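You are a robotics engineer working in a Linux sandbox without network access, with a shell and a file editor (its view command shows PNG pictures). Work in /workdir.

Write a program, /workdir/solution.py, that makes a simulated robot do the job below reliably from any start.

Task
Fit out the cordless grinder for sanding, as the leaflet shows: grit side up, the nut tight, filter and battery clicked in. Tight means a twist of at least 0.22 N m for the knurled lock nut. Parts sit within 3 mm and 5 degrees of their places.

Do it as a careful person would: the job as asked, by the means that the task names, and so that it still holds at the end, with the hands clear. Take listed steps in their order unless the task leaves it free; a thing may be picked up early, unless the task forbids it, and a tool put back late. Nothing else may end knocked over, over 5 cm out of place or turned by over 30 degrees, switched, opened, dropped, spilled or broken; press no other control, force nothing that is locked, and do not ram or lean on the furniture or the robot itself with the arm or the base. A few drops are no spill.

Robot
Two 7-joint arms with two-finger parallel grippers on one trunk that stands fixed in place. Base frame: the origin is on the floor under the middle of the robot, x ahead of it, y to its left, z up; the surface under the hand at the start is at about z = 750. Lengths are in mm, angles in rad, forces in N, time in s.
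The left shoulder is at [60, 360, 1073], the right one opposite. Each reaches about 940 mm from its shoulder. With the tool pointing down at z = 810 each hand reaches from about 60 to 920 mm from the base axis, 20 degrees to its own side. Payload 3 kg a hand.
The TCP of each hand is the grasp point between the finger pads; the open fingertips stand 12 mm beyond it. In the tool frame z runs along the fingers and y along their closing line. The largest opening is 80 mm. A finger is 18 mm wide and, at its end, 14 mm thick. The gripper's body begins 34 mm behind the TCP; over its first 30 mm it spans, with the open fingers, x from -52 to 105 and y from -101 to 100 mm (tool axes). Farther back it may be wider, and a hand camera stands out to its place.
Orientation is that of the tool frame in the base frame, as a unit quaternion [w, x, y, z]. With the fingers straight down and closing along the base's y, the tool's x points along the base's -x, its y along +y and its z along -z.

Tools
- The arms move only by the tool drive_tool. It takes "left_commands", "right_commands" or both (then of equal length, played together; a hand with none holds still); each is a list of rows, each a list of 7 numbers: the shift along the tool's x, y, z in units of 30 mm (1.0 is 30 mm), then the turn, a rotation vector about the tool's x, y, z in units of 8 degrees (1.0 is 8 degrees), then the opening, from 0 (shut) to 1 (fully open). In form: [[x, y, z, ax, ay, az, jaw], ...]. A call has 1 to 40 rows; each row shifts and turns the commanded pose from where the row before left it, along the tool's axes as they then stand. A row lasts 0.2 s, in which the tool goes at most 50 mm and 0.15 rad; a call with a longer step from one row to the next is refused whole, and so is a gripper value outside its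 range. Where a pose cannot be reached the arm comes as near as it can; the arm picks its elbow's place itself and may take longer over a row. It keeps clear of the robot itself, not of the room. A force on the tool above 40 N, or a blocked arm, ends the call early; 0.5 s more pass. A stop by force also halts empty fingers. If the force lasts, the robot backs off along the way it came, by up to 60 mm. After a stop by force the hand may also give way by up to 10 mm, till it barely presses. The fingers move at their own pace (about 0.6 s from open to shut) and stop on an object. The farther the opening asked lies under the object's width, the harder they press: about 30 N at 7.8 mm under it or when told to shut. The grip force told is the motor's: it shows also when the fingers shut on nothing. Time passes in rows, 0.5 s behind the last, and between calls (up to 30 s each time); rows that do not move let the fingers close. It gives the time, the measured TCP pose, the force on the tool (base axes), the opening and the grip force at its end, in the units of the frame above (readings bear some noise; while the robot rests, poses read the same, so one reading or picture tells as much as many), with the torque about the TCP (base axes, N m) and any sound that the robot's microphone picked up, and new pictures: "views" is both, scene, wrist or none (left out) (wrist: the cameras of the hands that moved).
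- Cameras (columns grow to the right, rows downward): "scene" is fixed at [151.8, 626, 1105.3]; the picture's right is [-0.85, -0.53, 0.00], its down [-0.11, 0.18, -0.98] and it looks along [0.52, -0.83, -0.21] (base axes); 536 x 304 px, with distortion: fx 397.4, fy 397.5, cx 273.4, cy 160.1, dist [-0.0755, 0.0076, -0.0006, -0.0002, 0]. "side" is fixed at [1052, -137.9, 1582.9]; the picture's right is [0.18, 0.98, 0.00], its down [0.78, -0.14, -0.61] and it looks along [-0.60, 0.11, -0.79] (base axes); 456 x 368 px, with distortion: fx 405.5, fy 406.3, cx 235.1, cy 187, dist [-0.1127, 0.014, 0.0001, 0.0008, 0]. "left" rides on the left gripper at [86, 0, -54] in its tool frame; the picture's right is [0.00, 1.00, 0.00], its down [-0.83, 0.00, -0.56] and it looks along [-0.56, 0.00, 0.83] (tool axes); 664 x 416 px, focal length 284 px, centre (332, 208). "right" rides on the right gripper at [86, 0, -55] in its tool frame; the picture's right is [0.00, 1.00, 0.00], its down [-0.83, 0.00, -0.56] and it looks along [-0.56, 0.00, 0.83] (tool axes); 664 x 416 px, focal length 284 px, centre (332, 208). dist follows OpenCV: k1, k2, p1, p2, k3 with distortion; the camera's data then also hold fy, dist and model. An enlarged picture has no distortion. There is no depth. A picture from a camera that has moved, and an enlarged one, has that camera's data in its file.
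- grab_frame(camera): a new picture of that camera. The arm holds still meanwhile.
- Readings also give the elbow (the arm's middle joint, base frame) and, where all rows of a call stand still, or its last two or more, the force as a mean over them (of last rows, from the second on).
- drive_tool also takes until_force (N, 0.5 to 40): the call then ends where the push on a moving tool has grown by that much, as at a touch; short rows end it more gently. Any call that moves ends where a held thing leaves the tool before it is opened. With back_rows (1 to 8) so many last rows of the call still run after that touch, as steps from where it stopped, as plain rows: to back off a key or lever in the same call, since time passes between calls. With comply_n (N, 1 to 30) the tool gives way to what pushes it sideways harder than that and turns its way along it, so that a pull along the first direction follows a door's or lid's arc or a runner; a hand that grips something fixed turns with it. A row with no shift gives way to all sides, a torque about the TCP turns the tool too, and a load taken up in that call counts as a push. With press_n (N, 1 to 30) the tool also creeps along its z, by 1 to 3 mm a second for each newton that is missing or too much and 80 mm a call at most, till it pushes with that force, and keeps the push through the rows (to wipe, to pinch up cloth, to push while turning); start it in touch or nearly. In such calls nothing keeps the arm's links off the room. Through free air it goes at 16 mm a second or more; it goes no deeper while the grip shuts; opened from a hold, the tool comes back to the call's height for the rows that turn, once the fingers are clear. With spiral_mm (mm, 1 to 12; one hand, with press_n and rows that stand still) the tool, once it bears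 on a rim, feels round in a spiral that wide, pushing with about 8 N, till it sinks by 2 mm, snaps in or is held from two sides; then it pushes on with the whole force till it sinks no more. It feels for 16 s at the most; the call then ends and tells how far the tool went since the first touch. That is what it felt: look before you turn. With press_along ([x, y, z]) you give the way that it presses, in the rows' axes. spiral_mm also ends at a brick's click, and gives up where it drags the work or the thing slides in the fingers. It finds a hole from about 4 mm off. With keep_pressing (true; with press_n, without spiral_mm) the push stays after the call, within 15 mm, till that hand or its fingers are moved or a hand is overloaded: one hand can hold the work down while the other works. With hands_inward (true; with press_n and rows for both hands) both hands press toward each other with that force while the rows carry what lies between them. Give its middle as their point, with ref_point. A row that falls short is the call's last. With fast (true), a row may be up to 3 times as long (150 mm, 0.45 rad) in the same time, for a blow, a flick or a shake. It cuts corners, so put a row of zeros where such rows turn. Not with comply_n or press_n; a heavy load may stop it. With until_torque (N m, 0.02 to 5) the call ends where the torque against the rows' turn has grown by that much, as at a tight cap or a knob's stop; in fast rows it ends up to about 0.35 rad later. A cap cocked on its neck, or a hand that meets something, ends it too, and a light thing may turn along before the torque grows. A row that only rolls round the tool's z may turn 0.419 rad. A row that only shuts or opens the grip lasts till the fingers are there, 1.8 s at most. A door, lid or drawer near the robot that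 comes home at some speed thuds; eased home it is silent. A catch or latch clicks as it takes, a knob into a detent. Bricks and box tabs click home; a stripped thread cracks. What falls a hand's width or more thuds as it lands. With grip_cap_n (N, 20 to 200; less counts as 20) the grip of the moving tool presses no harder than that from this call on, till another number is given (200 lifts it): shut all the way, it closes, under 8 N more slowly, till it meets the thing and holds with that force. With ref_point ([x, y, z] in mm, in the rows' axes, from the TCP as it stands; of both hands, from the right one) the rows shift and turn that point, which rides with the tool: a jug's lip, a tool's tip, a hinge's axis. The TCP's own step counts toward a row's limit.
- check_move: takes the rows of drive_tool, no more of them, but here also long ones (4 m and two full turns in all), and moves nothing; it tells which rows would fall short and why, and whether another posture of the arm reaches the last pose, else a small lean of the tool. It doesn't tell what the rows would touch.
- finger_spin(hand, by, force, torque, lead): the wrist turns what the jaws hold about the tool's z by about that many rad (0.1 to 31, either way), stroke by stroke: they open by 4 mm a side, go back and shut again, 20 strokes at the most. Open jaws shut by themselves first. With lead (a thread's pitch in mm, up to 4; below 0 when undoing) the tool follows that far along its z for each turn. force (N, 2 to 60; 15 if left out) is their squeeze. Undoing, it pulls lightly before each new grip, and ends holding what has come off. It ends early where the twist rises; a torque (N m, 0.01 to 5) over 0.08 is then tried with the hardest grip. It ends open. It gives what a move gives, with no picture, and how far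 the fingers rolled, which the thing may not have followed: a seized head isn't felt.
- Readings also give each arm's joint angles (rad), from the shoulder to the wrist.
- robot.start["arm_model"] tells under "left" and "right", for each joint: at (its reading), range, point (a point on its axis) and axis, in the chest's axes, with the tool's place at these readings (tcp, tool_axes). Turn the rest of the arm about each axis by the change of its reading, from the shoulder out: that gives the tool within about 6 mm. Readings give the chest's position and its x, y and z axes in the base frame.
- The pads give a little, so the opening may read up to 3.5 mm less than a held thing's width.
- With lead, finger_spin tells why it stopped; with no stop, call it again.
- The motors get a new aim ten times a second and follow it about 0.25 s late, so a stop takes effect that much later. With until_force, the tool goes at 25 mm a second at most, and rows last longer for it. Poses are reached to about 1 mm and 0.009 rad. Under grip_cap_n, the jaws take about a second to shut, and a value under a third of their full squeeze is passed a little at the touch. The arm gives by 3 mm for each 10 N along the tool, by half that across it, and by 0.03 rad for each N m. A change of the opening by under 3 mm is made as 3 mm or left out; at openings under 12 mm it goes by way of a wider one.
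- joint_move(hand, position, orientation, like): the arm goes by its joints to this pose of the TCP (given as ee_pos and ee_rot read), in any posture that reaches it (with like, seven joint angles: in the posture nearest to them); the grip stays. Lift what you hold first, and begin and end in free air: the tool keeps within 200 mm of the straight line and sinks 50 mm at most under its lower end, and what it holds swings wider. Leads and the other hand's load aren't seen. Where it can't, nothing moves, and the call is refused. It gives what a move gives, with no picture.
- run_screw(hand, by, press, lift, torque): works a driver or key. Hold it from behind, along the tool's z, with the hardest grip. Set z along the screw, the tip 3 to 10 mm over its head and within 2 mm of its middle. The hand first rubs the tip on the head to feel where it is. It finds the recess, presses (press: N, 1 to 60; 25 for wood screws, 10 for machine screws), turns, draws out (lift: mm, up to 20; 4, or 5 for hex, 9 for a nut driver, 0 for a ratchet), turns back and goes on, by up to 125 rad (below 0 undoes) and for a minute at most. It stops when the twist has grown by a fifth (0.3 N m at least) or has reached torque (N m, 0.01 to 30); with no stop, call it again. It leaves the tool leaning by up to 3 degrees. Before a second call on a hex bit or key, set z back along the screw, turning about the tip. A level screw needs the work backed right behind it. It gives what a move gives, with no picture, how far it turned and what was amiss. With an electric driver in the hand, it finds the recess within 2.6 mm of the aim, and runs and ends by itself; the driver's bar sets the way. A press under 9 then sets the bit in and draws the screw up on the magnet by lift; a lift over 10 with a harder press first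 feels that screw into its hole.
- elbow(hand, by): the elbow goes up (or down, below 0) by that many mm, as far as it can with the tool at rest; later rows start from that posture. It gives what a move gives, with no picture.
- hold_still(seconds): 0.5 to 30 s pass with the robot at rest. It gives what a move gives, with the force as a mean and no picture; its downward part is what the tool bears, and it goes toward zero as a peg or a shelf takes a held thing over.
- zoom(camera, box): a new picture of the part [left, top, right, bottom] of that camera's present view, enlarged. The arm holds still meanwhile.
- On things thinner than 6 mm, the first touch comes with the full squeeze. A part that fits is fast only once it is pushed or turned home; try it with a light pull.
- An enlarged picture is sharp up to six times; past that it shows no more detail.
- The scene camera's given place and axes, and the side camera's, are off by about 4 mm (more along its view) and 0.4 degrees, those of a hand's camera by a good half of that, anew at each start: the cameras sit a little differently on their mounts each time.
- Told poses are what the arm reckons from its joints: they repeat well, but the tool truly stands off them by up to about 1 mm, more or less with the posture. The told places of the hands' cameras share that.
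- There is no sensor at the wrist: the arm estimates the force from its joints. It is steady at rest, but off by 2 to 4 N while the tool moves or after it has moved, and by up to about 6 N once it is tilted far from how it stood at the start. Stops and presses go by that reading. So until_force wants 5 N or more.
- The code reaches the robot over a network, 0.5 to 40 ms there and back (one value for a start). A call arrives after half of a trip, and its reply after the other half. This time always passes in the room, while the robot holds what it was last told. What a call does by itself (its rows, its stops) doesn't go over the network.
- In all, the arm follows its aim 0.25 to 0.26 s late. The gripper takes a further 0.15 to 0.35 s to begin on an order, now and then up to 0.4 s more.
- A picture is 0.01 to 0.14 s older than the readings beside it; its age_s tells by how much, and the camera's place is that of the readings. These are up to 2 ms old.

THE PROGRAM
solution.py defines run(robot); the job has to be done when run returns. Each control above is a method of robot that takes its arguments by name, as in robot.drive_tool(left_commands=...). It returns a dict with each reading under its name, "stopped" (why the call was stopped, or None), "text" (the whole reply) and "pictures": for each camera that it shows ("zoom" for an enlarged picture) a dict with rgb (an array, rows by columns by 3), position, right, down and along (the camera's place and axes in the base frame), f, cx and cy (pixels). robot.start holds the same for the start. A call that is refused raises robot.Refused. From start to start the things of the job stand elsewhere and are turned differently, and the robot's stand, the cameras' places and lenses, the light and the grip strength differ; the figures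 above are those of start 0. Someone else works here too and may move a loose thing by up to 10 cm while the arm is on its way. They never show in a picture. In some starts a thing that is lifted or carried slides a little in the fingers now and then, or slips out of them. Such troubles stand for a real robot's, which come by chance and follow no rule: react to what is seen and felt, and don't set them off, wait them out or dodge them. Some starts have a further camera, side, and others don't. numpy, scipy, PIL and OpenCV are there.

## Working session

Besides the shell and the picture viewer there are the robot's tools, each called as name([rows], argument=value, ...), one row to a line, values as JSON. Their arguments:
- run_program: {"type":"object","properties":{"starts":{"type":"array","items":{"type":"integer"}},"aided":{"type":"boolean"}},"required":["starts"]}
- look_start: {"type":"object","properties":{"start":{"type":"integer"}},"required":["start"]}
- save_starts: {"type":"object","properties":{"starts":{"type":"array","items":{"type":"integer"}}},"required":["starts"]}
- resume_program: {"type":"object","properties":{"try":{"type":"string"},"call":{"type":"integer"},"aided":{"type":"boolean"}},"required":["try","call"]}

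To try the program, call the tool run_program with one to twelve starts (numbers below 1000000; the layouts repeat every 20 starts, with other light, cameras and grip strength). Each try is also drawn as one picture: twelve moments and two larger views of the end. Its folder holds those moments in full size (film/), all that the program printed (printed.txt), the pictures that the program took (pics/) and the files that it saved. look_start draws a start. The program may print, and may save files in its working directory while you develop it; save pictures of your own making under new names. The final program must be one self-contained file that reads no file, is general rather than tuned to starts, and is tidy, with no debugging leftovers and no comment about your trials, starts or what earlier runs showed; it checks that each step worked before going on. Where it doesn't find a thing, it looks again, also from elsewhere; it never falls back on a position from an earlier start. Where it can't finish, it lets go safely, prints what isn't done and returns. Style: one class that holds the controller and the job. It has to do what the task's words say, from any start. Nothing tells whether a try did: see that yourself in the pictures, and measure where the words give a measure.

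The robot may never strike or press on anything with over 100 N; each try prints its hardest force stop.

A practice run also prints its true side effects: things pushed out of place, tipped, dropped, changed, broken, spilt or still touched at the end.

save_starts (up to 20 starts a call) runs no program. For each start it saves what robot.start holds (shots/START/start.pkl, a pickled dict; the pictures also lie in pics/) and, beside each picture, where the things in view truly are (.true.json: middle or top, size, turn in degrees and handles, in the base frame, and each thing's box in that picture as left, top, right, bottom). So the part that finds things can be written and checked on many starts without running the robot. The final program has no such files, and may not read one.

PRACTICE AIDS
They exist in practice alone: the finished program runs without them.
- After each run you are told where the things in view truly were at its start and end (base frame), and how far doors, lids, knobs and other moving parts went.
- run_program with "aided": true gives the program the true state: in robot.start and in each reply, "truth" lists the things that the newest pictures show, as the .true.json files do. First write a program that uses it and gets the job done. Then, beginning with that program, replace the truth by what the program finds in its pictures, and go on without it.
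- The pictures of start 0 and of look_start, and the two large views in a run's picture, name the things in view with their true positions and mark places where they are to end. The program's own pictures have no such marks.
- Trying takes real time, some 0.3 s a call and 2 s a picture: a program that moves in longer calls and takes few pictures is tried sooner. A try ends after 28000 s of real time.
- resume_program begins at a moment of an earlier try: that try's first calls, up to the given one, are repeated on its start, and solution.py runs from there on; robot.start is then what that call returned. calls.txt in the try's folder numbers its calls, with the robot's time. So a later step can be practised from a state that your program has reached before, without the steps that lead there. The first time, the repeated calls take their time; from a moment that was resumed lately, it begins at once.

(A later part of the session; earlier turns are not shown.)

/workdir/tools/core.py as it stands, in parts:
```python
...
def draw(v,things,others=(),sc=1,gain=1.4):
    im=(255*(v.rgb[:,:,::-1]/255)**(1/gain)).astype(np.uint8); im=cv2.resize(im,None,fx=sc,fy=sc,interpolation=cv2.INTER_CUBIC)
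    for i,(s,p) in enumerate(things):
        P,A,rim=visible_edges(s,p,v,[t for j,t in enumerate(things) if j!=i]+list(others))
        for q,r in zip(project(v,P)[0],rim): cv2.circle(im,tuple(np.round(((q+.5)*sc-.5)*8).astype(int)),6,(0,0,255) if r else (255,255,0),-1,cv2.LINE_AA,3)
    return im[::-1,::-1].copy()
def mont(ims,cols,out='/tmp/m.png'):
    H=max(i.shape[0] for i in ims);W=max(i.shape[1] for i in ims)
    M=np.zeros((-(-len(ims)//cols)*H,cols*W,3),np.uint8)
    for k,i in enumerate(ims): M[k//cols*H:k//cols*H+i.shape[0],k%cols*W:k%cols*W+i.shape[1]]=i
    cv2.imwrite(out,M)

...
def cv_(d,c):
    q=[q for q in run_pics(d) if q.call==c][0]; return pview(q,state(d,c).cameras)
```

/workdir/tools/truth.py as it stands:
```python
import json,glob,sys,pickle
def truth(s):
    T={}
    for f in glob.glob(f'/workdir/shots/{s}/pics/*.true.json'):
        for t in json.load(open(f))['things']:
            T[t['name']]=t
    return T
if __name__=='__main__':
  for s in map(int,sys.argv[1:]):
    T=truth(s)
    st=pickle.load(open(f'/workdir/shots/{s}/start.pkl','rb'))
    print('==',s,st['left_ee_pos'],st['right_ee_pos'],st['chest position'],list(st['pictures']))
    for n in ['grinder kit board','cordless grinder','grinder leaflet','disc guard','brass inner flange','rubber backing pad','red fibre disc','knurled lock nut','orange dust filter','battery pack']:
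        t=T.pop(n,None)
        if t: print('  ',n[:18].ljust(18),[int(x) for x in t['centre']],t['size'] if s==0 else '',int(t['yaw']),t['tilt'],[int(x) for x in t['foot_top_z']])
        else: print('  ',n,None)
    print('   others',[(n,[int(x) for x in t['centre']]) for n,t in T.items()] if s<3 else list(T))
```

```bash
cd /workdir && sed -n 1,300p src/e_job.py
```

```text
class GrinderJob:
    """Drives the robot through the job.  A step that fails raises RuntimeError with the reason."""

    def __init__(self, robot):
        self.robot = robot
        self.reading = dict(robot.start)
        self.hand = "right"
        self.jaw = {hand: 80.0 for hand in SIDES}
        self.cameras = {hand: {} for hand in SIDES}
        self.lenses = {camera: (np.array(picture["rgb"].shape[1::-1]), picture["f"])
                       for camera, picture in robot.start["pictures"].items()}
        self.kit = None
        self.watch = None  # the kit's pose as the other hand's camera sees it, while that looks on
        self.places = {}   # name of a part: its pose in the kit's frame
        self.held = None   # part, hand, and the part's pose in that hand's tool frame
        self.fitted = []   # names of the parts that are on the grinder

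    # ------------------------------------------------------------ moving

    def call(self, control, **arguments):
        try:
            reply = getattr(self.robot, control)(**arguments)
        except self.robot.Refused as refusal:
            raise RuntimeError(f"{control} was refused: {refusal}") from refusal
        self.reading.update(reply)
        return reply

    def tool_of(self, hand):
        w, x, y, z = self.reading[hand + "_ee_rot"]
        return frame(self.reading[hand + "_ee_pos"], Rotation.from_quat([x, y, z, w]).as_matrix())

    @property
    def tool(self):
        return self.tool_of(self.hand)

    @property
    def opening(self):
        return self.reading[self.hand + "_opening"]

    @property
    def other(self):
        return "left" if self.hand == "right" else "right"

    @property
    def loaded(self):
        return self.held is not None and self.held.hand == self.hand

    def rows(self, poses):
        """The commands that take the hand from each pose to the next."""
        steps = [inverse(a) @ b for a, b in zip(poses, poses[1:])]
        return {self.hand + "_commands":
                [np.r_[step[:3, 3] / 30, rotvec(step) / 8, self.jaw[self.hand] / 80].tolist() for step in steps]}

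    def drive(self, *poses, step=40, turn_step=7.5, **options):
        """Go in straight lines through the poses."""
        path = [self.tool] + subdivide([self.tool, *poses], step, turn_step)
        for first in range(0, len(path) - 1, 40):
            reply = self.call("drive_tool", **self.rows(path[first:first + 41]), **options)
            if reply["stopped"]:
                break
        return reply

    def go(self, pose, **options):
        """Go straight to a pose and make sure that the hand got there."""
        for _ in range(2):
            stopped = self.drive(pose, **options)["stopped"]
            way, sweep = gap(self.tool, pose)
            if stopped:
                raise RuntimeError(stopped)
            if way < 3 and sweep < 2:
                return
        raise RuntimeError(f"the {self.hand} hand fell short by {way:.0f} mm and {sweep:.0f} degrees")

    def grip(self, opening, **options):
        self.jaw[self.hand] = min(opening, 80)
        return self.drive(self.tool, self.tool, self.tool, **options)

    def things(self, but=None):
        """All that is known to stand about, as (shape, pose)."""
        fixed = [(KIT, self.kit), (LEAFLET, self.kit @ LEAFLET_POSE), (HAND, self.tool_of(self.other))]
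        parts = [(part, self.kit @ self.places[part.name]) for part in PARTS if part.name in self.places]
        if self.held:
            parts.append((self.held.part, self.tool_of(self.held.hand) @ self.held.pose))
        return [(thing, pose) for thing, pose in fixed + parts if thing is not but]

    def obstacles(self, but=None):
        return self.things(self.held.part if self.loaded else but) + [(BENCH, self.kit)]

    def body_room(self, hand, tool, but=None):
        """Free room about a hand's body and forearm."""
        things = [(thing, pose) for thing, pose in self.obstacles(but) if thing is not HAND or hand == self.hand]
        return min(room(apply(tool, HAND_SKIN), things), room(arm_posture(hand, tool).links, things, 85) - 60)

    def finger_room(self, tool, opening, but=None):
        return room(apply(tool, finger_skin(opening)), self.obstacles(but))

    def room_at(self, tool):
        """Free room about the whole hand and what it holds."""
        free = min(self.body_room(self.hand, tool), self.finger_room(tool, max(self.opening, self.jaw[self.hand])))
        if self.loaded:
            free = min(free, room(apply(tool @ self.held.pose, self.held.part.skin), self.obstacles()))
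        return free

    def in_reach(self, poses):
        path = [self.tool] + subdivide([self.tool, *poses], 1000, 60)
        return "fall short" not in self.call("check_move", **self.rows(path))["text"]

    def routes(self, goal):
        """Groups of ever higher ways to a pose.

        On the later ones the fingers point down while the hand turns, which keeps the wrist off its stops.
        """
        start = self.tool
        first, last = (about(pose[:3, 3], swing(pose[:3, 2], -Z)) @ pose for pose in (start, goal))
        yield [[goal]]
        for back, between in itertools.product((0, 80, 160), (
                [blend(start, goal, 0.5)], [first, last], [first, blend(first, last, 0.5) @ turn(Z, 180), last])):
            poses = [start, *(frame(-back * X) @ between), goal]
            tops = max(start[2, 3], goal[2, 3]) + np.array([0, 30, 70, 120, 180])
            yield [[frame((top - pose[2, 3]) * Z) @ pose for pose in poses] + [goal] for top in tops]

    def travel(self, goal):
        """Go to a pose by a way on which nothing is touched, with a wide berth if there is room for it."""
        ends = [(pose, self.room_at(pose) - 1) for pose in (self.tool, goal)]

        def is_free(route):
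            way = subdivide([self.tool, *route], 15, 8)
            needs = [min(berth, *(free + gap(pose, end)[0] / 10 for end, free in ends)) for pose in way]
            return (all(strain(self.hand, pose) < np.inf for pose in way[2:-2])
                    and all(self.room_at(pose) >= need for pose, need in zip(way, needs)))

        for berth, group in itertools.product((15, 4), self.routes(goal)):
            route = next(filter(is_free, group), None)
            if route and self.in_reach(route):
                for pose in route:
                    if max(gap(self.tool, pose)) > 1:
                        self.go(pose, step=25 if self.loaded else 40)
                return
        raise RuntimeError(f"no free way for the {self.hand} hand")

    def park(self):
        """Take the working hand out of the way, with its arm in an easy posture."""
        rest = frame((400, 380 * SIDES[self.hand], 1150)) @ DOWN
        if gap(self.tool, rest)[0] > 20:
            self.travel(rest)
        if abs(self.reading[self.hand + "_joint angles"][2]) > 0.6:
            self.call("joint_move", hand=self.hand, position=rest[:3, 3].tolist(), orientation=[0, 0, 1, 0],
                      like=REST_JOINTS)

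    def use(self, hand):
        """Make a hand the working one, with the other one parked."""
        self.hand = hand
        self.hand = self.other
        self.park()
        self.hand = hand

    # ------------------------------------------------------------ looking

    def picture(self, around=None, hand=None, offset=np.eye(4)):
        """A view from a hand, the working one if none is named, enlarged around the points if any are given."""
        hand = hand or self.hand
        if around is None:
            picture = self.call("grab_frame", camera=hand)["pictures"][hand]
        else:
            size, f = self.lenses[hand]
            local = apply(inverse(self.tool_of(hand) @ CAMERA), around)
            pixels = np.clip(f * local[:, :2] / np.maximum(local[:, 2:], 20) + size / 2, 0, size)
            half = size / 2 * np.clip(((np.ptp(pixels, axis=0) + 40) / size).max(), 0.2, 1)
            middle = np.clip((pixels.min(0) + pixels.max(0)) / 2, half, size - half)
            corners = np.r_[middle - half, middle + half].round().astype(int).tolist()
            picture = self.call("zoom", camera=hand, box=corners)["pictures"]["zoom"]
        return make_view(picture, self.tool_of(hand), self.reading[hand + "_opening"], offset, **self.cameras[hand])

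    def set_up(self):
        """Calibrate both hand cameras and find the grinder."""
        for x, y in ((540, 190), (470, 260), (580, 140)):
            views = []
            for self.hand, side in SIDES.items():
                self.go(frame((x, side * y, 1110)) @ turn(Y, 10) @ DOWN)
                view = self.picture()
                mount, support = find_mount(view)
                if support > 0.6 and not self.cameras[self.hand]:
                    self.cameras[self.hand] = {"mount": mount, "white": white_of(view)}
                views.append(self.picture())
            found = find_kit(views)
            if found.merit > 0.5 and all(self.cameras.values()):
                self.kit = found.pose
                self.places = {PAD.name: frame(PAD_POST), DISC.name: frame(DISC_POST)}
                return
        raise RuntimeError("the grinder was not found")

    def sight_kit(self, *views):
        """Take a whole view and measure the kit's pose anew in it and in the given ones."""
        view = self.picture()
        level = about(apply(self.tool, 30 * Z), swing(self.kit[:3, 2], Z)) @ self.kit
        found = fit(KIT, level, [view, *views], self.things(but=KIT), (2, 2, 1.5, 0.2, 0.2, 0.4))
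        if found.support > 0.5 and found.count > 60:
            self.kit = found.pose
        return view

    def sight_spindle(self, view, slack=(1.5, 1.5, 0.2)):
        """Shift the kit's pose to where a view shows the spindle: the grinder has play in its cradle."""
        found = fit(SPINDLE, self.kit, [view], self.things(but=KIT), (*slack, 0.01, 0.01, 0.01), (2, 1.2, 0.8, 0.5))
        if found.support > 0.5 and found.count > 20:
            self.kit = found.pose

    def look_at(self, spot, way=330, hands=tuple(SIDES)):
        """Bring a camera over a spot of the kit's frame and give its view."""
        options = []
        for hand, lean, yaw in itertools.product(hands, (15, 25, 35, 45), (0, 30, 60)):
            pose = aim(apply(self.kit, spot), way, lean, -SIDES[hand] * yaw)
            cost = strain(hand, pose) + lean / 5 + yaw / 20 + (hand != self.hand) - self.body_room(hand, pose)
            options.append(Record(hand=hand, pose=pose, merit=-cost))
        choice = best(options)
        if not self.held:
            self.use(choice.hand)
        self.travel(choice.pose)
        if self.opening < 75:
            self.grip(80)
        return self.sight_kit()

    def sight(self, part, pose, slack=(4, 4, 1, 2, 2, 6)):
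        """Measure a part that should be near a pose of the kit's frame, in an enlarged picture."""
        views, others = [self.picture(apply(self.kit @ pose, part.skin))], self.things(but=part)
        found = best_pose(part, [(self.kit @ pose, grid(4, 1))], views, others, slack, 1.5, tries=2)
        return found if found.merit > SURE else polish(part, found, views, others, (5, 5, 3, 10, 10, 10))

    def search(self, part, view):
        """Search a view for a part, confirm it in an enlarged picture and note its place."""
        others, spots = self.things(but=part), 3 if part.period else 10
        likely = likely_spots(part, self.kit, view, others, 3 * spots)
        for first in range(0, len(likely), spots):
            rough = [find_resting(part, self.kit, spot, [view], others, 24) for spot in likely[first:first + spots]]
            for guess in sorted(rough, key=lambda found: -found.merit)[:3]:
                if guess.merit > 0.5:
                    close = [self.picture(apply(guess.pose, part.skin))]
                    spot = apply(inverse(self.kit) @ guess.pose, part.middle)
                    found = find_resting(part, self.kit, spot, close, others, 16, tries=12)
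                    found = polish(part, found, close, others, (5, 5, 3, 10, 10, 10))
                    if found.merit > SURE:
                        self.places[part.name] = inverse(self.kit) @ found.pose
                        return

    def take_stock(self, view, wanted):
        """Check the loose parts that a view should show, and search it for missing or wanted ones."""
        for part in PARTS:
            pose = self.places.get(part.name)
            if (pose is not None and part.name not in self.fitted
                    and share_in_sight(part, self.kit @ pose, view, self.things(but=part)) > 0.8):
                found = self.sight(part, pose)
                self.places[part.name] = inverse(self.kit) @ found.pose
                if found.merit < LIKELY:
                    del self.places[part.name]
                    wanted = wanted + [part]
        for part in wanted:
            if part.name not in self.places:
                self.search(part, view)

    def survey(self, wanted, near=None):
        """Look about, from one place after another, till the wanted parts are found."""
        spots = np.array(LOOKOUTS, float)
        if near is not None:
            spots = np.vstack([near * (1, 1, 0), spots[np.linalg.norm(spots - near, axis=1).argsort()]])
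        for spot in np.vstack([spots, spots + (70, 45, 0), spots - (70, 45, 0)]):
            self.take_stock(self.look_at(np.minimum(spot, (60, 420, 0))), wanted)
            missing = [part.name for part in wanted if part.name not in self.places]
            if not missing:
                return
        raise RuntimeError("not found: " + ", ".join(missing))

    def sight_held(self):
        """Measure how the held part sits in the fingers, and give the view of the hand that holds it."""
        part, axes = self.held.part, self.tool[:3, :3]
        pose, others = self.tool @ self.held.pose, self.things(but=part)
        views = [self.picture(apply(pose, part.skin))]
        found = rate(part, fit(part, pose, views, others, (2, 1, 2, 2, 5, 2), (2.5, 1.5, 1, 0.7, 0.5), axes=axes),
                     views, others)
        if found.merit < SURE:
            slips = [turn(X, a / 2) if part.by_rim else turn(Y, a) for a in range(-30, 31, 5)]
            shifts = grid(12, 1.5) @ axes[:, [0, 2, 1]].T
            guesses = [(self.tool @ slip @ self.held.pose, shifts) for slip in slips]
            slipped = best_pose(part, guesses, views, others, (3, 1, 3, 3, 6, 3), 1.5, axes=axes)
            found = slipped if slipped.merit > found.merit + 0.04 else found
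        if self.watch is not None:
            above = [self.picture(apply(found.pose, part.skin), self.other, self.kit @ inverse(self.watch))]
            found = best_pose(part, [(found.pose, grid(9, 1.5))], above, [], (5, 5, 0.03, 0.05, 0.05, 1), 1.5, 1)
        if found.merit < 0.4:
            raise RuntimeError(f"the {part.name} is not to be seen in the fingers")
        self.held.pose = inverse(self.tool) @ found.pose
        return views[0]

    # ------------------------------------------------------------ taking and setting down

    def awkwardness(self, hand, tool, grip, part, but=None):
        """The cost of a hand's coming to a grip; infinite where it would touch something."""
        cost = strain(hand, tool) + (np.inf if angle(tool[:3, 2], -Z) > 65 else 0)
        for pose in (tool, tool @ frame(-STAND_OFF / 2 * Z), tool @ frame(-STAND_OFF * Z)):
            if cost < np.inf:
                free = min(self.body_room(hand, pose, but),
                           2 * self.finger_room(frame(6 * Z) @ pose, grip.width + SPARE, part))
```

```bash
cd /workdir && sed -n 300,560p src/e_job.py
```

```text
                           2 * self.finger_room(frame(6 * Z) @ pose, grip.width + SPARE, part))
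                cost += np.inf if free < 4 else max(0, 12 - free) / 2
        return cost

    def choose_grip(self, part, pose, choices, targets):
        """The easiest hand and grip to take a part from a pose to one of the (pose, cost) targets, or None."""
        picks = [(grip.cost + strain(hand, self.kit @ pose @ grip.pose), hand, grip)
                 for hand in SIDES for grip in choices]
        plan, least = None, np.inf
        for bound, hand, grip in sorted(picks, key=lambda pick: pick[0]):
            if bound >= least:
                break
            taking = grip.cost + self.awkwardness(hand, self.kit @ pose @ grip.pose, grip, part) + (hand != self.hand)
            for target, cost in targets:
                cost += taking + gap(pose, target)[1] / 120
                if cost + strain(hand, self.kit @ target @ grip.pose) < least:
                    cost += self.awkwardness(hand, self.kit @ target @ grip.pose, grip, part, but=part)
                    if cost < least:
                        plan, least = Record(hand=hand, grip=grip, target=target), cost
        return plan

    def plan_fitting(self, part):
        seats = [(part.seat @ turn(Z, yaw), 0) for yaw in range(0, 360, part.period or 15)]
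        return self.choose_grip(part, self.places[part.name], [grip for grip in part.grips if grip.fits], seats)

    def spare_places(self, part, pose):
        """Free upright poses on the board for a part, each with the cost of getting there from a pose."""
        for spot in SPARE_PLACES:
            rest = frame(spot - part.middle * (1, 1, 0) - part.skin[:, 2].min() * Z)
            free = room(apply(self.kit, [spot + 45 * Z]), self.things(but=part), 45)
            if free > 44:
                yield from ((about(spot, turn(Z, yaw)) @ rest, gap(pose, rest)[0] / 100) for yaw in range(0, 360, 30))

    def take(self, part, plan):
        """Grip a part as planned and lift it."""
        self.use(plan.hand)
        self.jaw[self.hand] = 80
        for _ in range(3):
            before = self.kit @ self.places[part.name]
            self.travel(before @ plan.grip.pose @ frame(-STAND_OFF * Z))
            self.sight_kit()
            found = self.sight(part, self.places[part.name])
            if found.merit < LIKELY:
                raise RuntimeError(f"the {part.name} is no longer where it was")
            self.places[part.name] = inverse(self.kit) @ found.pose
            if max(gap(before, found.pose)) < 4:
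                break
        tool = found.pose @ plan.grip.pose
        self.grip(plan.grip.width + SPARE)
        self.drive(tool @ frame(-25 * Z), tool, step=5, until_force=9)
        if gap(self.tool, tool)[0] > 2.5:
            raise RuntimeError(f"the fingers met something on their way to the {part.name}")
        self.grip(0)
        if not max(0.7, plan.grip.width - 6) < self.opening < plan.grip.width + 6:
            raise RuntimeError(f"the fingers did not get hold of the {part.name}")
        pose = inverse(self.tool) @ self.kit @ self.places.pop(part.name)
        self.held = Record(part=part, hand=self.hand, pose=pose, width=self.opening)
        self.go(frame(25 * Z) @ self.tool, step=8)
        self.sight_held()

    def carrying(self, pose, height=0):
        """The tool pose that holds the part this high over a pose of the kit's frame."""
        return self.kit @ frame(height * Z) @ pose @ inverse(self.held.pose)

    def held_place(self):
        return inverse(self.kit) @ self.tool @ self.held.pose

    def release(self):
        """Open the fingers and draw them back."""
        self.places[self.held.part.name], self.held = self.held_place(), None
        self.grip(self.opening + SPARE)
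        self.go(self.tool @ frame(-STAND_OFF * Z), step=12)

    def set_down(self, target):
        self.travel(self.carrying(target, 25))
        self.sight_kit(self.sight_held())
        self.go(self.carrying(target, 8), step=10)
        self.drive(self.carrying(target, -1), step=2, until_force=7)
        self.release()

    def move_aside(self, part):
        """Stand a part upright where there is room about it."""
        pose = self.places[part.name]
        plan = self.choose_grip(part, pose, part.grips, list(self.spare_places(part, pose)))
        if plan is None:
            raise RuntimeError(f"there is no room to grip the {part.name}")
        self.take(part, plan)
        self.set_down(plan.target)

    def fetch(self, part):
        """Take a part in a grip that serves for fitting it, and give the seat to go to."""
        for _ in range(3):
            plan = self.plan_fitting(part)
            if plan:
                self.take(part, plan)
                return plan.target
            self.move_aside(part)
        raise RuntimeError(f"no grip serves for fitting the {part.name}")

    def rim_option(self, part, hand, side, flip):
        """The flattest way to tip a part up from one side of its post, as a row of grips, or None."""
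        post = self.kit @ frame(self.places[part.name][:3, 3]) @ turn(Z, side)
        path = []
        for lift in range(0, 21, 5):
            for slope in range(40, 73, 4):
                grip = rim_grip(part, lift, slope, 3)
                tool = post @ grip.pose @ flip
                if strain(hand, tool) < np.inf and self.body_room(hand, tool) > 6:
                    path.append(Record(pose=tool, width=grip.width))
                    break
            else:
                return None
        off = [post @ rim_grip(part, lift, slope).pose @ flip for lift in np.linspace(24, slope, 5)]
        return Record(hand=hand, path=path, off=off, flip=flip, merit=-slope / 4 - strain(hand, tool))

    def plan_rim(self, part):
        """The easiest hand and sides from which to take a flat part by its rim and to bring it to its seat."""
        plans = []
        for hand, flip in itertools.product(SIDES, (np.eye(4), turn(Z, 180))):
            seats = []
            for side in range(25, 156, 10):
                seat = part.seat @ turn(Z, side)
                tool = self.kit @ frame(6 * Z) @ seat @ rim_grip(part, 0, 0).pose @ flip
                seats.append(Record(pose=seat, merit=min(self.body_room(hand, tool, part), 9) - strain(hand, tool)))
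            for side in range(-125, 126, 10):
                plan = self.rim_option(part, hand, side, flip)
                if plan and best(seats).merit > -np.inf:
                    plan.target, plan.merit = best(seats).pose, plan.merit + best(seats).merit
                    plans.append(plan)
        if not plans:
            raise RuntimeError(f"there is no room to grip the {part.name}")
        return best(plans)

    def take_by_rim(self, part, plan):
        """Tip a flat part up on its post with one finger, close on its rim and lift it off."""
        self.use(plan.hand)
        place, first = self.kit @ self.places[part.name], plan.path[0]
        self.jaw[self.hand] = 80
        self.travel(first.pose @ frame(-STAND_OFF * Z))
        self.sight_kit()
        found = self.sight(part, self.places[part.name])
        if found.merit < LIKELY:
            raise RuntimeError(f"the {part.name} is no longer where it was")
        shift = frame((found.pose - place)[:3, 3])
        self.grip(first.width + 6)
        self.go(shift @ first.pose @ frame(-25 * Z), step=10)
        self.go(shift @ first.pose, step=5, until_force=9)
        for grip in plan.path:
            self.jaw[self.hand] = grip.width
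            self.drive(*3 * [shift @ grip.pose], step=3, turn_step=2)
        self.grip(0)
        self.drive(*(shift @ plan.off), step=2)
        self.go(frame(30 * Z) @ self.tool, step=5)
        del self.places[part.name]
        wedged = min((rim_grip(part, 0, skew) for skew in range(45)), key=lambda grip: abs(grip.width - self.opening))
        self.held = Record(part=part, hand=self.hand, pose=inverse(wedged.pose @ plan.flip), width=self.opening)
        self.sight_held()

    # ------------------------------------------------------------ fitting

    def line_up(self, seat, height):
        """Hold the part just over its seat, as measured in one view of both."""
        for _ in range(3):
            self.go(self.carrying(seat, height), step=8, turn_step=3)
            self.sight_kit(self.sight_held())
            if max(gap(self.tool, self.carrying(seat, height))) < 1:
                return

    def height_over(self, seat):
        return (self.held_place() - seat)[2, 3]

    def lower(self, part, seat, home):
        """Lower the held part till it is at most home over its seat; where it stands on a rim, try beside that."""
        clear = part.entry + 4
        self.travel(self.carrying(seat, clear + 14))
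        self.sight_kit(self.sight_held())
        for offset in FEELERS:
            self.line_up(seat, clear)
            aimed = frame(offset) @ seat
            self.go(self.carrying(aimed, clear - 1))
            self.drive(self.carrying(aimed, -0.5), step=2, until_force=7)
            self.sight_held()
            if self.height_over(seat) < home:
                return
            self.go(frame((clear - self.height_over(seat) + 2) * Z) @ self.tool, step=5)
        raise RuntimeError(f"the {part.name} does not go onto its seat")

    def slide_on(self, part):
        """Fit a part that lies loosely on its seat."""
        self.lower(part, self.fetch(part), 2)
        self.release()

    def fit_guard(self, part):
        """The guard overhangs its ring: drawn back against the collar, it binds there and stays level."""
        self.lower(part, self.fetch(part), 2)
        self.drive(frame(3 * self.kit[:3, 1]) @ self.tool, step=0.5, until_force=7)
        self.release()

    def watch_spindle(self):
        """Let the other hand's camera look down on the spindle."""
        self.hand = self.other
        self.jaw[self.hand] = 80
        self.travel(aim(apply(self.kit, SPINDLE_TOP * Z), 270, 12, -80 * SIDES[self.hand]))
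        self.sight_kit()
        self.sight_spindle(self.picture(apply(self.kit, SPINDLE.skin)))
        self.hand, self.watch = self.other, self.kit

    def settle(self, pose, height=0):
        """Nudge the hand till the held part stands closely over a pose."""
        for _ in range(8):
            self.go(self.carrying(pose, height), step=4, turn_step=3)
            if np.linalg.norm((self.held_place() - pose)[:2, 3]) < 0.35:
                return

    def thread_on(self, part, seat):
        """Bring the pad or the disc down over the spindle and draw the fingers off its rim."""
        for slant in np.arange(0, 16, 0.5):
            pose = frame(RIM_RADIUS * np.sin(np.radians(slant)) * Z) @ seat @ frame(slant / 30 * X) @ turn(Y, slant)
            fingers = apply(pose @ inverse(self.held.pose), finger_skin(self.opening + 2))
            if part is PAD or fingers[np.hypot(*fingers.T[:2]) < RIM_RADIUS + 1, 2].min() > seat[2, 3]:
                break
        over = SPINDLE_TOP - pose[2, 3] + 3
        self.travel(self.carrying(frame(-65 * seat[:3, 0]) @ pose, over + 12))
        self.watch_spindle()
        self.travel(self.carrying(pose, over + 12))
        self.sight_spindle(self.picture(apply(self.kit, SPINDLE.skin)), (1.5, 1.5, 1.5))
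        for _ in range(2):
            self.sight_held()
            self.settle(pose, over)
        self.sight_held()
        self.drive(self.carrying(pose, max(over - 8, 0)), step=1, until_force=7)
        self.sight_held()
        self.drive(self.carrying(pose, 0 if slant else 2), step=1, until_force=7)
        self.sight_held()
        self.places[part.name], self.held = seat, None
        self.grip(self.opening + 4)
        self.go(frame(-30 * (self.kit @ seat)[:3, 0]) @ self.tool, step=3)
        self.watch = None

    def screw_on(self, part):
        seat = self.fetch(part)
        self.lower(part, seat, 9.5)
        for _ in range(4):
            reply = self.call("finger_spin", hand=self.hand, by=31, force=20, torque=0.3, lead=1.5)
            print(reply["text"][-400:], self.tool[2, 3])
            if reply["stopped"]:
                break
        self.jaw[self.hand] = self.opening
        self.release()

    def click_in(self, part):
        """Fit a part that has to be pressed home."""
        seat = self.fetch(part)
        self.lower(part, seat, 12)
        self.drive(self.carrying(seat, -12), step=1, until_force=28)
        self.release()
```

```bash
cd /workdir && cat dev/wrap.py dev/m_d.py dev/m_e.py dev/m_f.py tools/build.sh tools/lg.sh tools/ed.py tools/core.py tools/fake.py tools/mont.py
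```

```text
# ======== dev only
import pickle as _pk, time as _time, traceback as _tb, zlib as _z
np.set_printoptions(precision=2, suppress=True, linewidth=170)
class Rec:
    def __init__(s,robot): s.r=robot; s.start=robot.start; s.Refused=robot.Refused; s.log=[]; s.truth={}; s.note(robot.start); s.t0=_time.time(); s.tcall=0; s.out=[]; s.states={}; s.job=None
    def note(s,r):
        for t in r.get('truth') or []: s.truth[t['name']]=t
    def __getattr__(s,n):
        def f(**k):
            t=_time.time()
            try: r=getattr(s.r,n)(**k)
            except s.Refused as e: s.log.append((n,k,str(e))); s.say('REFUSED',n,str(e)[:200]); raise
            s.tcall+=_time.time()-t
            s.log.append((n,k,r)); s.note(r)
            return r
        return f
    def say(s,*a): s.out.append('[%d] '%(len(s.log)+BASE)+' '.join(str(x) for x in a))
    def save(s):
        if 'replay' in vars(s.r): print('\n'.join(s.out)); return
        def slim(r):
            if isinstance(r,str): return r
            r=dict(r); r['pictures']={c:{k:v for k,v in p.items() if k!='rgb'} for c,p in (r.get('pictures') or {}).items()}; return r
        _pk.dump((slim(s.start),[(n,k,slim(r)) for n,k,r in s.log]),open('rec.pkl','wb'))
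        if s.job: snap(s,s.job); _pk.dump(s.states,open('states.pkl','wb'))
        s.say('real %.0f s, in calls %.0f'%(_time.time()-s.t0,s.tcall))
        open('log.txt','w').write('\n'.join(s.out)+'\n')
TN={'guard':'disc guard','flange':'brass inner flange','backing pad':'rubber backing pad','fibre disc':'red fibre disc','lock nut':'knurled lock nut','filter':'orange dust filter','battery':'battery pack'}
def cmp(rb,part,f):
    t=rb.truth.get(TN[part.name])
    if f is None: return 'None'
    c=apply(f.pose,part.middle); fw=-f.pose[:3,1]
    return '%s merit %.2f at %s yaw %.1f tilt %.1f'%(part.name,f.merit,c,np.degrees(np.arctan2(fw[1],fw[0])),angle(f.pose[:3,2],Z))+(' | err %s true yaw %s tilt %s'%(c-t['centre'],t['yaw'],t['tilt']) if t else '')
def run(robot):
    rb=Rec(robot)
    try: main(rb)
    except Exception: print(_tb.format_exc()[-100:]); rb.say('TRACE',[(f.name,f.lineno) for f in _tb.extract_tb(__import__('sys').exc_info()[2]) if f.name!='g'],_tb.format_exc().splitlines()[-1])
    finally: rb.save()
def short(v):
    if isinstance(v,np.ndarray) and v.shape==(4,4): return '<%s %s>'%(v[:3,3].round(1),rotvec(v).round(1))
    if hasattr(v,'name') and hasattr(v,'solids'): return v.name
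    if hasattr(v,'rgb'): return 'view'
    if hasattr(v,'path'): return '{%s %s %s}'%(v.hand,short(v.path[-1].pose),short(v.target))
    if isinstance(v,Record): return '{'+' '.join('%s=%s'%(k,short(x)) for k,x in vars(v).items())+'}'
    if isinstance(v,(list,tuple)): return '['+','.join(short(x) for x in v[:4])+']'
    if isinstance(v,float): return '%.2f'%v
    return str(v)
QUIET='call tool_of rows drive go grip things obstacles body_room finger_room room_at in_reach routes picture awkwardness choose_grip spare_places carrying held_place use park rim_option'.split()
def snap(rb,j):
    d={k:v for k,v in vars(j).items() if k!='robot' and not callable(v)}
    d['reading']={k:v for k,v in j.reading.items() if k.startswith(('left','right'))}
    if j.held: d['held']=Record(**{**vars(j.held),'part':j.held.part.name})
    rb.states[len(rb.log)+BASE]=_z.compress(_pk.dumps(d))
def traced(rb):
    rb.start={'pictures':{},**rb.start}; j=GrinderJob(rb); depth=[0]; rb.job=j
    if STATE:
        d=_pk.loads(_z.decompress(bytes.fromhex(STATE))); vars(j).update(d); j.reading.update(rb.start); rb.start=dict(j.reading)
        if j.held: j.held.part=[p for p in PARTS if p.name==j.held.part][0]; j.hand=j.held.hand
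    def wrap(n,f):
        def g(*a,**k):
            t=_time.time(); i=len(rb.out); rb.say(' '*depth[0]+n,*map(short,a)); depth[0]+=1; k0=j.kit; c0=len(rb.log)
            try: r=f(*a,**k)
            except RuntimeError as e: rb.out[i]+=' !! '+str(e)[:200]; raise
            finally: depth[0]-=1
            x=''
            if n in('sight_kit','sight_spindle'): p=apply(inverse(k0)@j.tool,30*Z); x='moved %s kit %s s%.2f n%d'%(apply(j.kit,p)-apply(k0,p),short(j.kit),FIT[0].support,FIT[0].count)
            if n=='sight_held': x='in hand %s at %s m%.2f'%(short(j.held.pose),short(j.held_place()),LAST[0].merit)
            if n=='settle': x='%d calls, at %s'%(len(rb.log)-c0,short(j.held_place()))
            if n=='travel': x='%d calls j %s e %s'%(len(rb.log)-c0,np.round(j.reading[j.hand+'_joint angles'],1),np.round(j.reading[j.hand+'_elbow']))
            if n=='search': x=short(j.places.get(a[0].name))
            if n=='sight': x='%s m%.2f n%d'%(short(inverse(j.kit)@r.pose),r.merit,r.count)
            elif r is not None and not x: x=short(r)
            rb.out[i]+=' -> '+x+(' (%.0fs)'%(_time.time()-t) if _time.time()-t>4 else '')
            return r
        return g
    for n,f in vars(GrinderJob).items():
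        if callable(f) and n[0]!='_' and n not in QUIET: setattr(j,n,wrap(n,getattr(j,n)))
    c=j.call
    def call(control,**k):
        snap(rb,j); r=c(control,**k); h=j.hand
        if control in('grab_frame','zoom'): return r
        if control=='check_move':
            if 'fall short' in r['text']: rb.say(' '*depth[0]+'CHECK',r['text'][:230].replace('\n',' '))
            return r
        o={a:b for a,b in k.items() if 'commands' not in a}; F=np.array(r[h+'_force'])
        extra={a:b for a,b in r.items() if not a.startswith(('left','right','chest')) and not a.startswith('stopped') and a not in('clock','text','pictures','truth')}
        if o or r['stopped'] or extra or np.abs(F).max()>6 or abs(r[h+'_opening']-OP.get(h,0))>.5:
            rb.say(' '*depth[0]+'*',control if control!='drive_tool' else h,o or '',apply(inverse(j.kit if j.kit is not None else np.eye(4)),j.tool[:3,3]).round(1),'F',F,'o',r[h+'_opening'],extra or '',(r['stopped'] or '').replace('the force on the tool changed by as much as was asked','TOUCH').split('; the commanded')[0])
        OP[h]=r[h+'_opening']
        return r
    j.call=call
    return j
LAST=[None]; OP={}; FIT=[None]
_fit=fit
def fit(*a,**k):
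    FIT[0]=_fit(*a,**k); return FIT[0]
_rate=rate
def rate(*a):
    LAST[0]=_rate(*a); return LAST[0]
def main(rb):
    j=traced(rb); j.set_up(); j.survey([BATTERY,GUARD,FLANGE,FILTER,NUT])
    for p,f in((GUARD,j.fit_guard),(FLANGE,j.slide_on)):
        f(p); j.fitted.append(p.name); j.sight_kit(); r=j.sight(p,j.places[p.name],(4,4,4,4,4,6)); j.places[p.name]=inverse(j.kit)@r.pose
    plan=j.plan_rim(PAD); j.take_by_rim(PAD,plan); j.picture()
    j.travel(j.carrying(plan.target,45)); j.sight_kit(j.sight_held())
    j.hand=j.other
    j.travel(aim(apply(j.kit,110*Z),240,12,-SIDES[j.hand]*80)); j.grip(80); j.sight_kit(); j.picture(apply(j.kit@frame(30*Z)@PAD.seat,PAD.skin))
def main(rb):
    j=traced(rb)
    for p in (PAD,DISC):
        if p.name in j.fitted: continue
        if j.held: target=p.seat@turn(Z,25)
        else: plan=j.plan_rim(p); j.take_by_rim(p,plan); target=plan.target
        j.thread_on(p,target); j.fitted.append(p.name)
        j.hand=j.other; j.sight(p,p.seat); j.sight(GUARD,GUARD.seat); j.park(); j.hand=j.other
    j.screw_on(NUT); j.sight_kit(); j.sight(NUT,NUT.seat,(1,1,4,2,2,2))
def level(j,w=75):
    G=frame((0,np.sqrt(56**2-w*w/4)+8.8,25))@turn(Z,-90*SIDES[j.hand])@DOWN
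    j.jaw[j.hand]=80
    j.travel(j.kit@frame((0,12,35))@GUARD.seat@G); j.sight_kit()
    f=j.sight(GUARD,about((0,24,72),turn(X,-8))@GUARD.seat,(1,1,2,6,2,2))
    j.go(f.pose@frame(6*Y)@G,step=8); f=j.sight(GUARD,inverse(j.kit)@f.pose,(1,1,2,6,2,2))
    j.drive(f.pose@G,step=2,until_force=7); j.picture()
    j.grip(w-4,grip_cap_n=20); j.picture()
    G=inverse(f.pose)@j.tool
    j.drive(j.kit@GUARD.seat@G,step=1,turn_step=1.5,until_force=9); j.sight(GUARD,GUARD.seat,(1,1,2,6,2,2))
    j.drive(frame(2.5*Y)@j.tool,step=.5,until_force=7); j.sight(GUARD,GUARD.seat,(1,1,2,6,2,2))
    j.grip(80,grip_cap_n=200); j.go(frame((0,12,0))@j.tool,step=4); j.go(frame((0,0,35))@j.tool); j.sight(GUARD,GUARD.seat,(1,1,2,6,2,2))
def main(rb):
    j=traced(rb); j.fitted.append(NUT.name)
    j.use('left'); level(j)
    for p in(FILTER,BATTERY):
        j.click_in(p); j.fitted.append(p.name); j.look_at((0,40,60),250,(j.hand,)); j.sight(GUARD,GUARD.seat,(1,1,2,6,2,2)); j.sight(p,j.places[p.name],(4,4,4,4,4,6))
#!/bin/bash
# build.sh [main [run call]]
cd /workdir
if [ -z "$1" ]; then cat src/*.py > solution.py; else cat src/*.py dev/wrap.py dev/$1.py > solution.py
if [ -z "$2" ]; then echo "STATE=None; BASE=0" >> solution.py; else python3 -c "
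import pickle;print('STATE=%r; BASE=$3'%pickle.load(open('runs/$2/states.pkl','rb'))[$3].hex())" >> solution.py; fi; fi
python3 -c "import ast;ast.parse(open('/workdir/solution.py').read())" && wc -l solution.py
#!/bin/bash
# lg.sh run [from-pattern]
sed -e 's/\([^] ]\)  */\1 /g; s/\[ /[/g; s/ \]/]/g; s/ -> $//; s/\]  */] /g' /workdir/runs/$1/log.txt | cut -c1-${W:-210}
def sub(f,a,b,n=1):
    f='/workdir/'+f; s=open(f).read(); assert a in s,(f,a); open(f,'w').write(s.replace(a,b,n))
def method(name,text,f='src/e_job.py'):
    """replace a method or function (up to the next def or rule at the same indent)"""
    import re
    f='/workdir/'+f; s=open(f).read()
    m=re.search(r'^( *)def %s\('%name,s,re.M); assert m,name; ind=m.group(1)
    e=re.compile(r'\n\n+(?=%s\S)'%(' {0,%d}'%len(ind))).search(s,m.end())
    open(f,'w').write(s[:m.start()]+text.strip('\n')+(s[e.start():] if e else '\n\n\n') if text.strip() else s[:m.start()]+s[e.end():])
import glob,pickle,sys,json,time
for _f in sorted(glob.glob('/workdir/src/*.py')): exec(compile(open(_f).read(),_f,'exec'))
np.set_printoptions(precision=2, suppress=True, linewidth=170)
def rpose(r,h):
    q=r[h+'_ee_rot']; return frame(r[h+'_ee_pos'],Rotation.from_quat([*q[1:],q[0]]).as_matrix())
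def load(f,mount=None):
    p=pickle.load(open(f,'rb')); r=p['read']
    h=min(('left','right'),key=lambda h:np.linalg.norm(np.array(r[h+'_ee_pos'])-p['position']))
    v=make_view(p,rpose(r,h),r[h+'_opening'],np.eye(4),np.eye(4) if mount is None else mount[h]); v.hand=h; v.name=f; v.truth=p.get('truth'); v.pic=p
    return v
def draw(v,things,others=(),sc=1,gain=1.4):
    im=(255*(v.rgb[:,:,::-1]/255)**(1/gain)).astype(np.uint8); im=cv2.resize(im,None,fx=sc,fy=sc,interpolation=cv2.INTER_CUBIC)
    for i,(s,p) in enumerate(things):
        P,A,rim=visible_edges(s,p,v,[t for j,t in enumerate(things) if j!=i]+list(others))
        for q,r in zip(project(v,P)[0],rim): cv2.circle(im,tuple(np.round(((q+.5)*sc-.5)*8).astype(int)),6,(0,0,255) if r else (255,255,0),-1,cv2.LINE_AA,3)
    return im[::-1,::-1].copy()
def mont(ims,cols,out='/tmp/m.png'):
    H=max(i.shape[0] for i in ims);W=max(i.shape[1] for i in ims)
    M=np.zeros((-(-len(ims)//cols)*H,cols*W,3),np.uint8)
    for k,i in enumerate(ims): M[k//cols*H:k//cols*H+i.shape[0],k%cols*W:k%cols*W+i.shape[1]]=i
    cv2.imwrite(out,M)

import os
sys.path.insert(0,'/workdir/tools')
from truth import truth
TN={'guard':'disc guard','flange':'brass inner flange','backing pad':'rubber backing pad','fibre disc':'red fibre disc','lock nut':'knurled lock nut','filter':'orange dust filter','battery':'battery pack'}
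def run_pics(d):
    """pictures of a run, with readings if there is a record"""
    fs=[f for f in sorted(glob.glob(d+'/pics/*.png'),key=lambda f:int(os.path.basename(f).split('_')[0])) if not os.path.basename(f).startswith('000')]
    out=[]
    if os.path.exists(d+'/rec.pkl'):
        st,log=pickle.load(open(d+'/rec.pkl','rb')); read=dict(st); base=min(pickle.load(open(d+'/states.pkl','rb'))) if os.path.exists(d+'/states.pkl') else 0; i=len(fs)-sum(len(r['pictures']) for n,k,r in log if not isinstance(r,str))
        for c,(n,k,r) in enumerate(log):
            if isinstance(r,str): continue
            read.update(r)
            for cam,p in r['pictures'].items():
                h=k['camera']; out.append(Record(file=fs[i],p=p,hand=h,tool=rpose(read,h),opening=read[h+'_opening'],call=c+1+base,zoom=cam=='zoom',truth={t['name']:t for t in r.get('truth') or []})); i+=1
    else:
        h=None
        for f in fs:
            p=json.load(open(f[:-4]+'.json')); c=f[:-4].split('_')[-1]; h=h if c=='zoom' else c
            cam=frame(p['position'],np.column_stack([p[k] for k in('right','down','along')]))
            out.append(Record(file=f,p=p,hand=h,tool=cam@inverse(CAMERA),opening=79.9,call=0,zoom=c=='zoom',truth={}))
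    return out
def pview(q,cams=None):
    p=dict(q.p); p['rgb']=cv2.imread(q.file)[:,:,::-1]
    v=make_view(p,q.tool,q.opening,**(cams[q.hand] if cams else {})); v.name=q.file; return v
def run_setup(d):
    P=run_pics(d); c=d+'/setup.pkl'
    if not os.path.exists(c):
        cams={}
        for h in('left','right'):
            v=pview([q for q in P if q.hand==h][0]); cams[h]=dict(mount=find_mount(v)[0],white=white_of(v))
        kit=find_kit([pview([q for q in P if q.hand==h][0],cams) for h in cams]).pose
        pickle.dump((cams,kit),open(c,'wb'))
    return (P,*pickle.load(open(c,'rb')))
def fixed(kit): return [(KIT,kit),(LEAFLET,kit@LEAFLET_POSE),(PAD,kit@frame(PAD_POST)),(DISC,kit@frame(DISC_POST))]
import zlib
def state(d,c):
    return Record(**pickle.loads(zlib.decompress(pickle.load(open(d+'/states.pkl','rb'))[c])))
def sh(v): return '<%s %s>'%(v[:3,3].round(2),rotvec(v).round(1))
def gv(d,name):
    q=[q for q in run_pics(d) if name in q.file][0]; S=pickle.load(open(d+'/states.pkl','rb')); s=state(d,q.call)
    return pview(q,s.cameras),s
def job_at(d,c):
    class R: start={'pictures':{}}
    j=GrinderJob(R); vars(j).update(vars(state(d,c)))
    if j.held: j.held.part=[p for p in PARTS if p.name==j.held.part][0]
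    return j
def cv_(d,c):
    q=[q for q in run_pics(d) if q.call==c][0]; return pview(q,state(d,c).cameras)
exec(open('/workdir/tools/core.py').read())
def layout(s):
    T={}
    for k in (s,s+20): T.update(truth(k))
    b=np.array(T['red fibre disc']['centre'])-(110,45,37) if 'red fibre disc' in T else np.array(T['cordless grinder']['centre'])-(-1,109,65)
    class R: start={'pictures':{},'left_ee_pos':[400,380,1150],'right_ee_pos':[400,-380,1150],'left_ee_rot':[0,0,1,0],'right_ee_rot':[0,0,1,0],'left_opening':80,'right_opening':80}
    j=GrinderJob(R); j.kit=frame((*b[:2],768))
    c=lambda n:np.array(T[TN[n]]['centre'])-j.kit[:3,3]
    j.places={'guard':GUARD.seat,'flange':FLANGE.seat,PAD.name:frame(PAD_POST),DISC.name:frame(DISC_POST),'lock nut':frame(c('lock nut')),'filter':frame((105,-105,0)),
      'battery':frame(c('battery'))@(turn(X,90) if T[TN['battery']]['tilt']>45 else np.eye(4))}
    return j
import sys,cv2,numpy as np
# mont.py out cols scale flip files...
out,cols,sc,flip=sys.argv[1],int(sys.argv[2]),float(sys.argv[3]),int(sys.argv[4])
ims=[]
for f in sys.argv[5:]:
    i=cv2.imread(f)
    if flip: i=i[::-1,::-1].copy()
    i=cv2.resize(i,None,fx=sc,fy=sc,interpolation=cv2.INTER_CUBIC if sc>1 else cv2.INTER_AREA)
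    cv2.putText(i,f[-36:-4],(3,12),0,0.42,(0,255,255),1); ims.append(i)
H=max(i.shape[0] for i in ims);W=max(i.shape[1] for i in ims)
rows=-(-len(ims)//cols);M=np.zeros((rows*H,cols*W,3),np.uint8)
for k,i in enumerate(ims): M[k//cols*H:k//cols*H+i.shape[0],k%cols*W:k%cols*W+i.shape[1]]=i
cv2.imwrite(out,M)
```

```bash
cd /workdir && tools/lg.sh 022_start13 | head -40; ls runs/022_start13 runs/022_start13/pics | head -80
```

```text
[266] travel <[400. -380. 1150.] [0. 180. 0.]> -> 2 calls j [-0.1 -0.7 0. 2.5 0. 1.3 -0.1] e [-80. -344. 1368.]
[268] * right [-203.6 -300.4 381.2] F [1.3 -0.8 -1.6] o 67.6 
[268] travel <[604.7 -17.5 900.] [127.4 127. -0.]> -> 2 calls j [0.3 0.6 0.3 1.8 -0.2 0.9 -0.8] e [274. 258. 1298.]
[270] * left [0. 62.4 131.8] F [-0.2 0.3 0.4] o 79.6 
[270] sight_kit -> moved [-0.47 0.42 0.21] kit <[604. -79.7 768.3] [-0.1 -0.1 -0.3]> s0.93 n230
[271] sight guard <[0. 0.2 75.3] [-8. 0. 0.]> [1,1,2,6] -> <[0.1 1.1 74.] [-5. 1.6 0.8]> m0.94 n227
[273] sight guard <[0.1 1.1 74.] [-5. 1.6 0.8]> [1,1,2,6] -> <[0.2 1. 74.5] [-5.2 1.6 0.9]> m0.92 n187
[275] * left {'until_force': 7} [-0.3 53.4 94.6] F [0.4 -0.1 0.9] o 79.6 
[277] * left {'grip_cap_n': 20} [-0.1 53.8 94.8] F [1.5 1.2 1.3] o 71.1 
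[279] * left {'until_force': 9} [-0.2 52. 96.9] F [2.7 3.9 -0.7] o 71.2 
[279] sight guard <[0. 0. 72.] [0. 0. 0.]> [1,1,2,6] -> <[-0.3 -2.2 74.9] [-2.6 0.1 -1.1]> m0.89 n139
[281] * left {'until_force': 7} [-0.1 52.2 96.7] F [1.3 1. -0.5] o 71.1 
[281] sight guard <[0. 0. 72.] [0. 0. 0.]> [1,1,2,6] -> <[0.1 0.6 71.2] [1. -0.3 -0.5]> m0.92 n162
[283] * left {'grip_cap_n': 200} [-0.1 52.2 96.7] F [0.9 -0.1 -0.2] o 80.0 
[285] sight guard <[0. 0. 72.] [0. 0. 0.]> [1,1,2,6] -> <[5.3 -6.6 83.7] [-7.9 -7.9 10.9]> m0.72 n186
[286] click_in filter -> (58s)
[286] fetch filter -> <[0. 150. 38.2] [0. 0. 180.]> (17s)
[286] plan_fitting filter -> {hand=right grip={pose=<[-0. 0. 50.] [127.3 127.3 -0.]> width=8 cost=0.00 fits=True} target=<[0. 150. 38.2] [0. 0. 180.]>}
[286] take filter {hand=right grip={pose=<[-0. 0. 50.] [127.3 127.3 -0.]> width=8 cost=0.00 fits=True} target=<[0. 150. 38.2] [0. 0. 180.]>} -> (17s)
[286] travel <[400. 380. 1150.] [0. 180. 0.]> -> 2 calls j [-0.1 -0.7 0. 2.5 0. 1.3 -0.1] e [-77. 346. 1369.]
[288] travel <[708. -185.4 863.9] [-127.2 127.3 -0.5]> -> 2 calls j [0.1 0.6 0.2 1.7 -0.1 0.8 -1.2] e [308. -315. 1280.]
[290] * right [104.6 -105.5 95.9] F [0.3 -1.7 -1.2] o 79.6 
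[290] sight_kit -> moved [-0.24 -0.12 -0.83] kit <[604. -79.5 767.8] [0.1 -0.1 -0.4]> s0.83 n262
[291] sight filter <[105. -105.5 0.2] [0.3 -0.2 -179.7]> -> <[105.6 -105.1 -0.5] [0.1 0.7 -179.9]> m0.96 n241
[293] * right [104.9 -105.6 96.8] F [-0.5 -1.5 -1.5] o 22.4 
[294] * right {'until_force': 9} [106.3 -105. 49.1] F [1.5 -1.6 0.5] o 22.4 
[295] * right [106.3 -105. 49.] F [2.2 -1.6 -1.4] o 7.2 
[296] sight_held -> in hand <[-0.2 0.1 49.] [127.2 127.1 -0.5]> at <[106.8 -104.5 25.1] [0. 0.7 -179.9]> m0.96
[297] lower filter <[0. 150. 38.2] [0. 0. 180.]> 12 -> (21s)
[297] travel <[604.4 70. 905.4] [-126.4 127.5 -0.3]> -> 5 calls j [0.4 0.6 0.3 1.6 -0.2 0.9 -0.8] e [278. -232. 1280.] (9s)
[302] sight_held -> in hand <[-0.1 0.4 49.1] [126.7 127.2 -0.7]> at <[0.1 149.3 88.3] [0.4 -0.1 179.7]> m0.93
[303] sight_kit view -> moved [-0.26 -0.33 -0.09] kit <[604.1 -80.1 768.2] [-0. -0.1 -0.2]> s0.83 n452
[304] line_up <[0. 150. 38.2] [0. 0. 180.]> 36
[305] sight_held -> in hand <[0. -0.1 49.2] [127.1 127. -0.9]> at <[-0.2 150.2 74.1] [0.5 0.1 179.9]> m0.94
[306] sight_kit view -> moved [0.28 -0.03 -0.11] kit <[604.2 -80.2 768.2] [-0.1 -0. -0.2]> s0.83 n399
[309] * right {'until_force': 7} [0.1 150.4 88.4] F [0. -1.1 0.9] o 7.4 
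[309] sight_held -> in hand <[-0.4 0.3 49.] [126.7 127.1 0.1]> at <[0.5 151.3 39.4] [-0.7 -1.6 179.7]> m0.95
[310] height_over <[0. 150. 38.2] [0. 0. 180.]> -> 1.19
[311] * right {'until_force': 28} [-0.2 150.8 87.3] F [-11.3 -8.6 21.8] o 7.4 {'heard': 'snap'} 
[311] release -> (9s)
runs/022_start13:
calls.txt
film
film.png
log.txt
pics
printed.txt
rec.pkl
solution.py
states.pkl

runs/022_start13/pics:
313_zoom.json
313_zoom.png
318_left.json
318_left.png
319_zoom.json
319_zoom.png
321_zoom.json
321_zoom.png
323_left.json
323_left.png
325_left.json
325_left.png
327_zoom.json
327_zoom.png
329_zoom.json
329_zoom.png
333_zoom.json
333_zoom.png
339_right.json
339_right.png
340_zoom.json
340_zoom.png
345_zoom.json
345_zoom.png
351_zoom.json
351_zoom.png
352_right.json
352_right.png
354_zoom.json
354_zoom.png
355_right.json
355_right.png
358_zoom.json
358_zoom.png
367_right.json
367_right.png
368_zoom.json
368_zoom.png
369_zoom.json
369_zoom.png
374_left.json
374_left.png
375_zoom.json
375_zoom.png
380_zoom.json
380_zoom.png
384_zoom.json
384_zoom.png
385_left.json
385_left.png
387_zoom.json
387_zoom.png
388_left.json
388_left.png
391_zoom.json
391_zoom.png
399_left.json
399_left.png
400_zoom.json
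400_zoom.png
401_zoom.json
401_zoom.png
```

```bash
cd /workdir && cat > /tmp/v.py <<'E'
exec(open('/workdir/tools/core.py').read())
d='runs/022_start13'
ims=[]
for c in (274,276,278,280,282,286,319,350):
    try: v=cv_(d,c)
    except Exception as e: print(c,e); continue
    im=draw(v,[],sc=0.75); cv2.putText(im,str(c),(5,15),0,.5,(0,255,255)); ims.append(im)
mont(ims,3)
E
python3 /tmp/v.py
```

```text
(no output)
```

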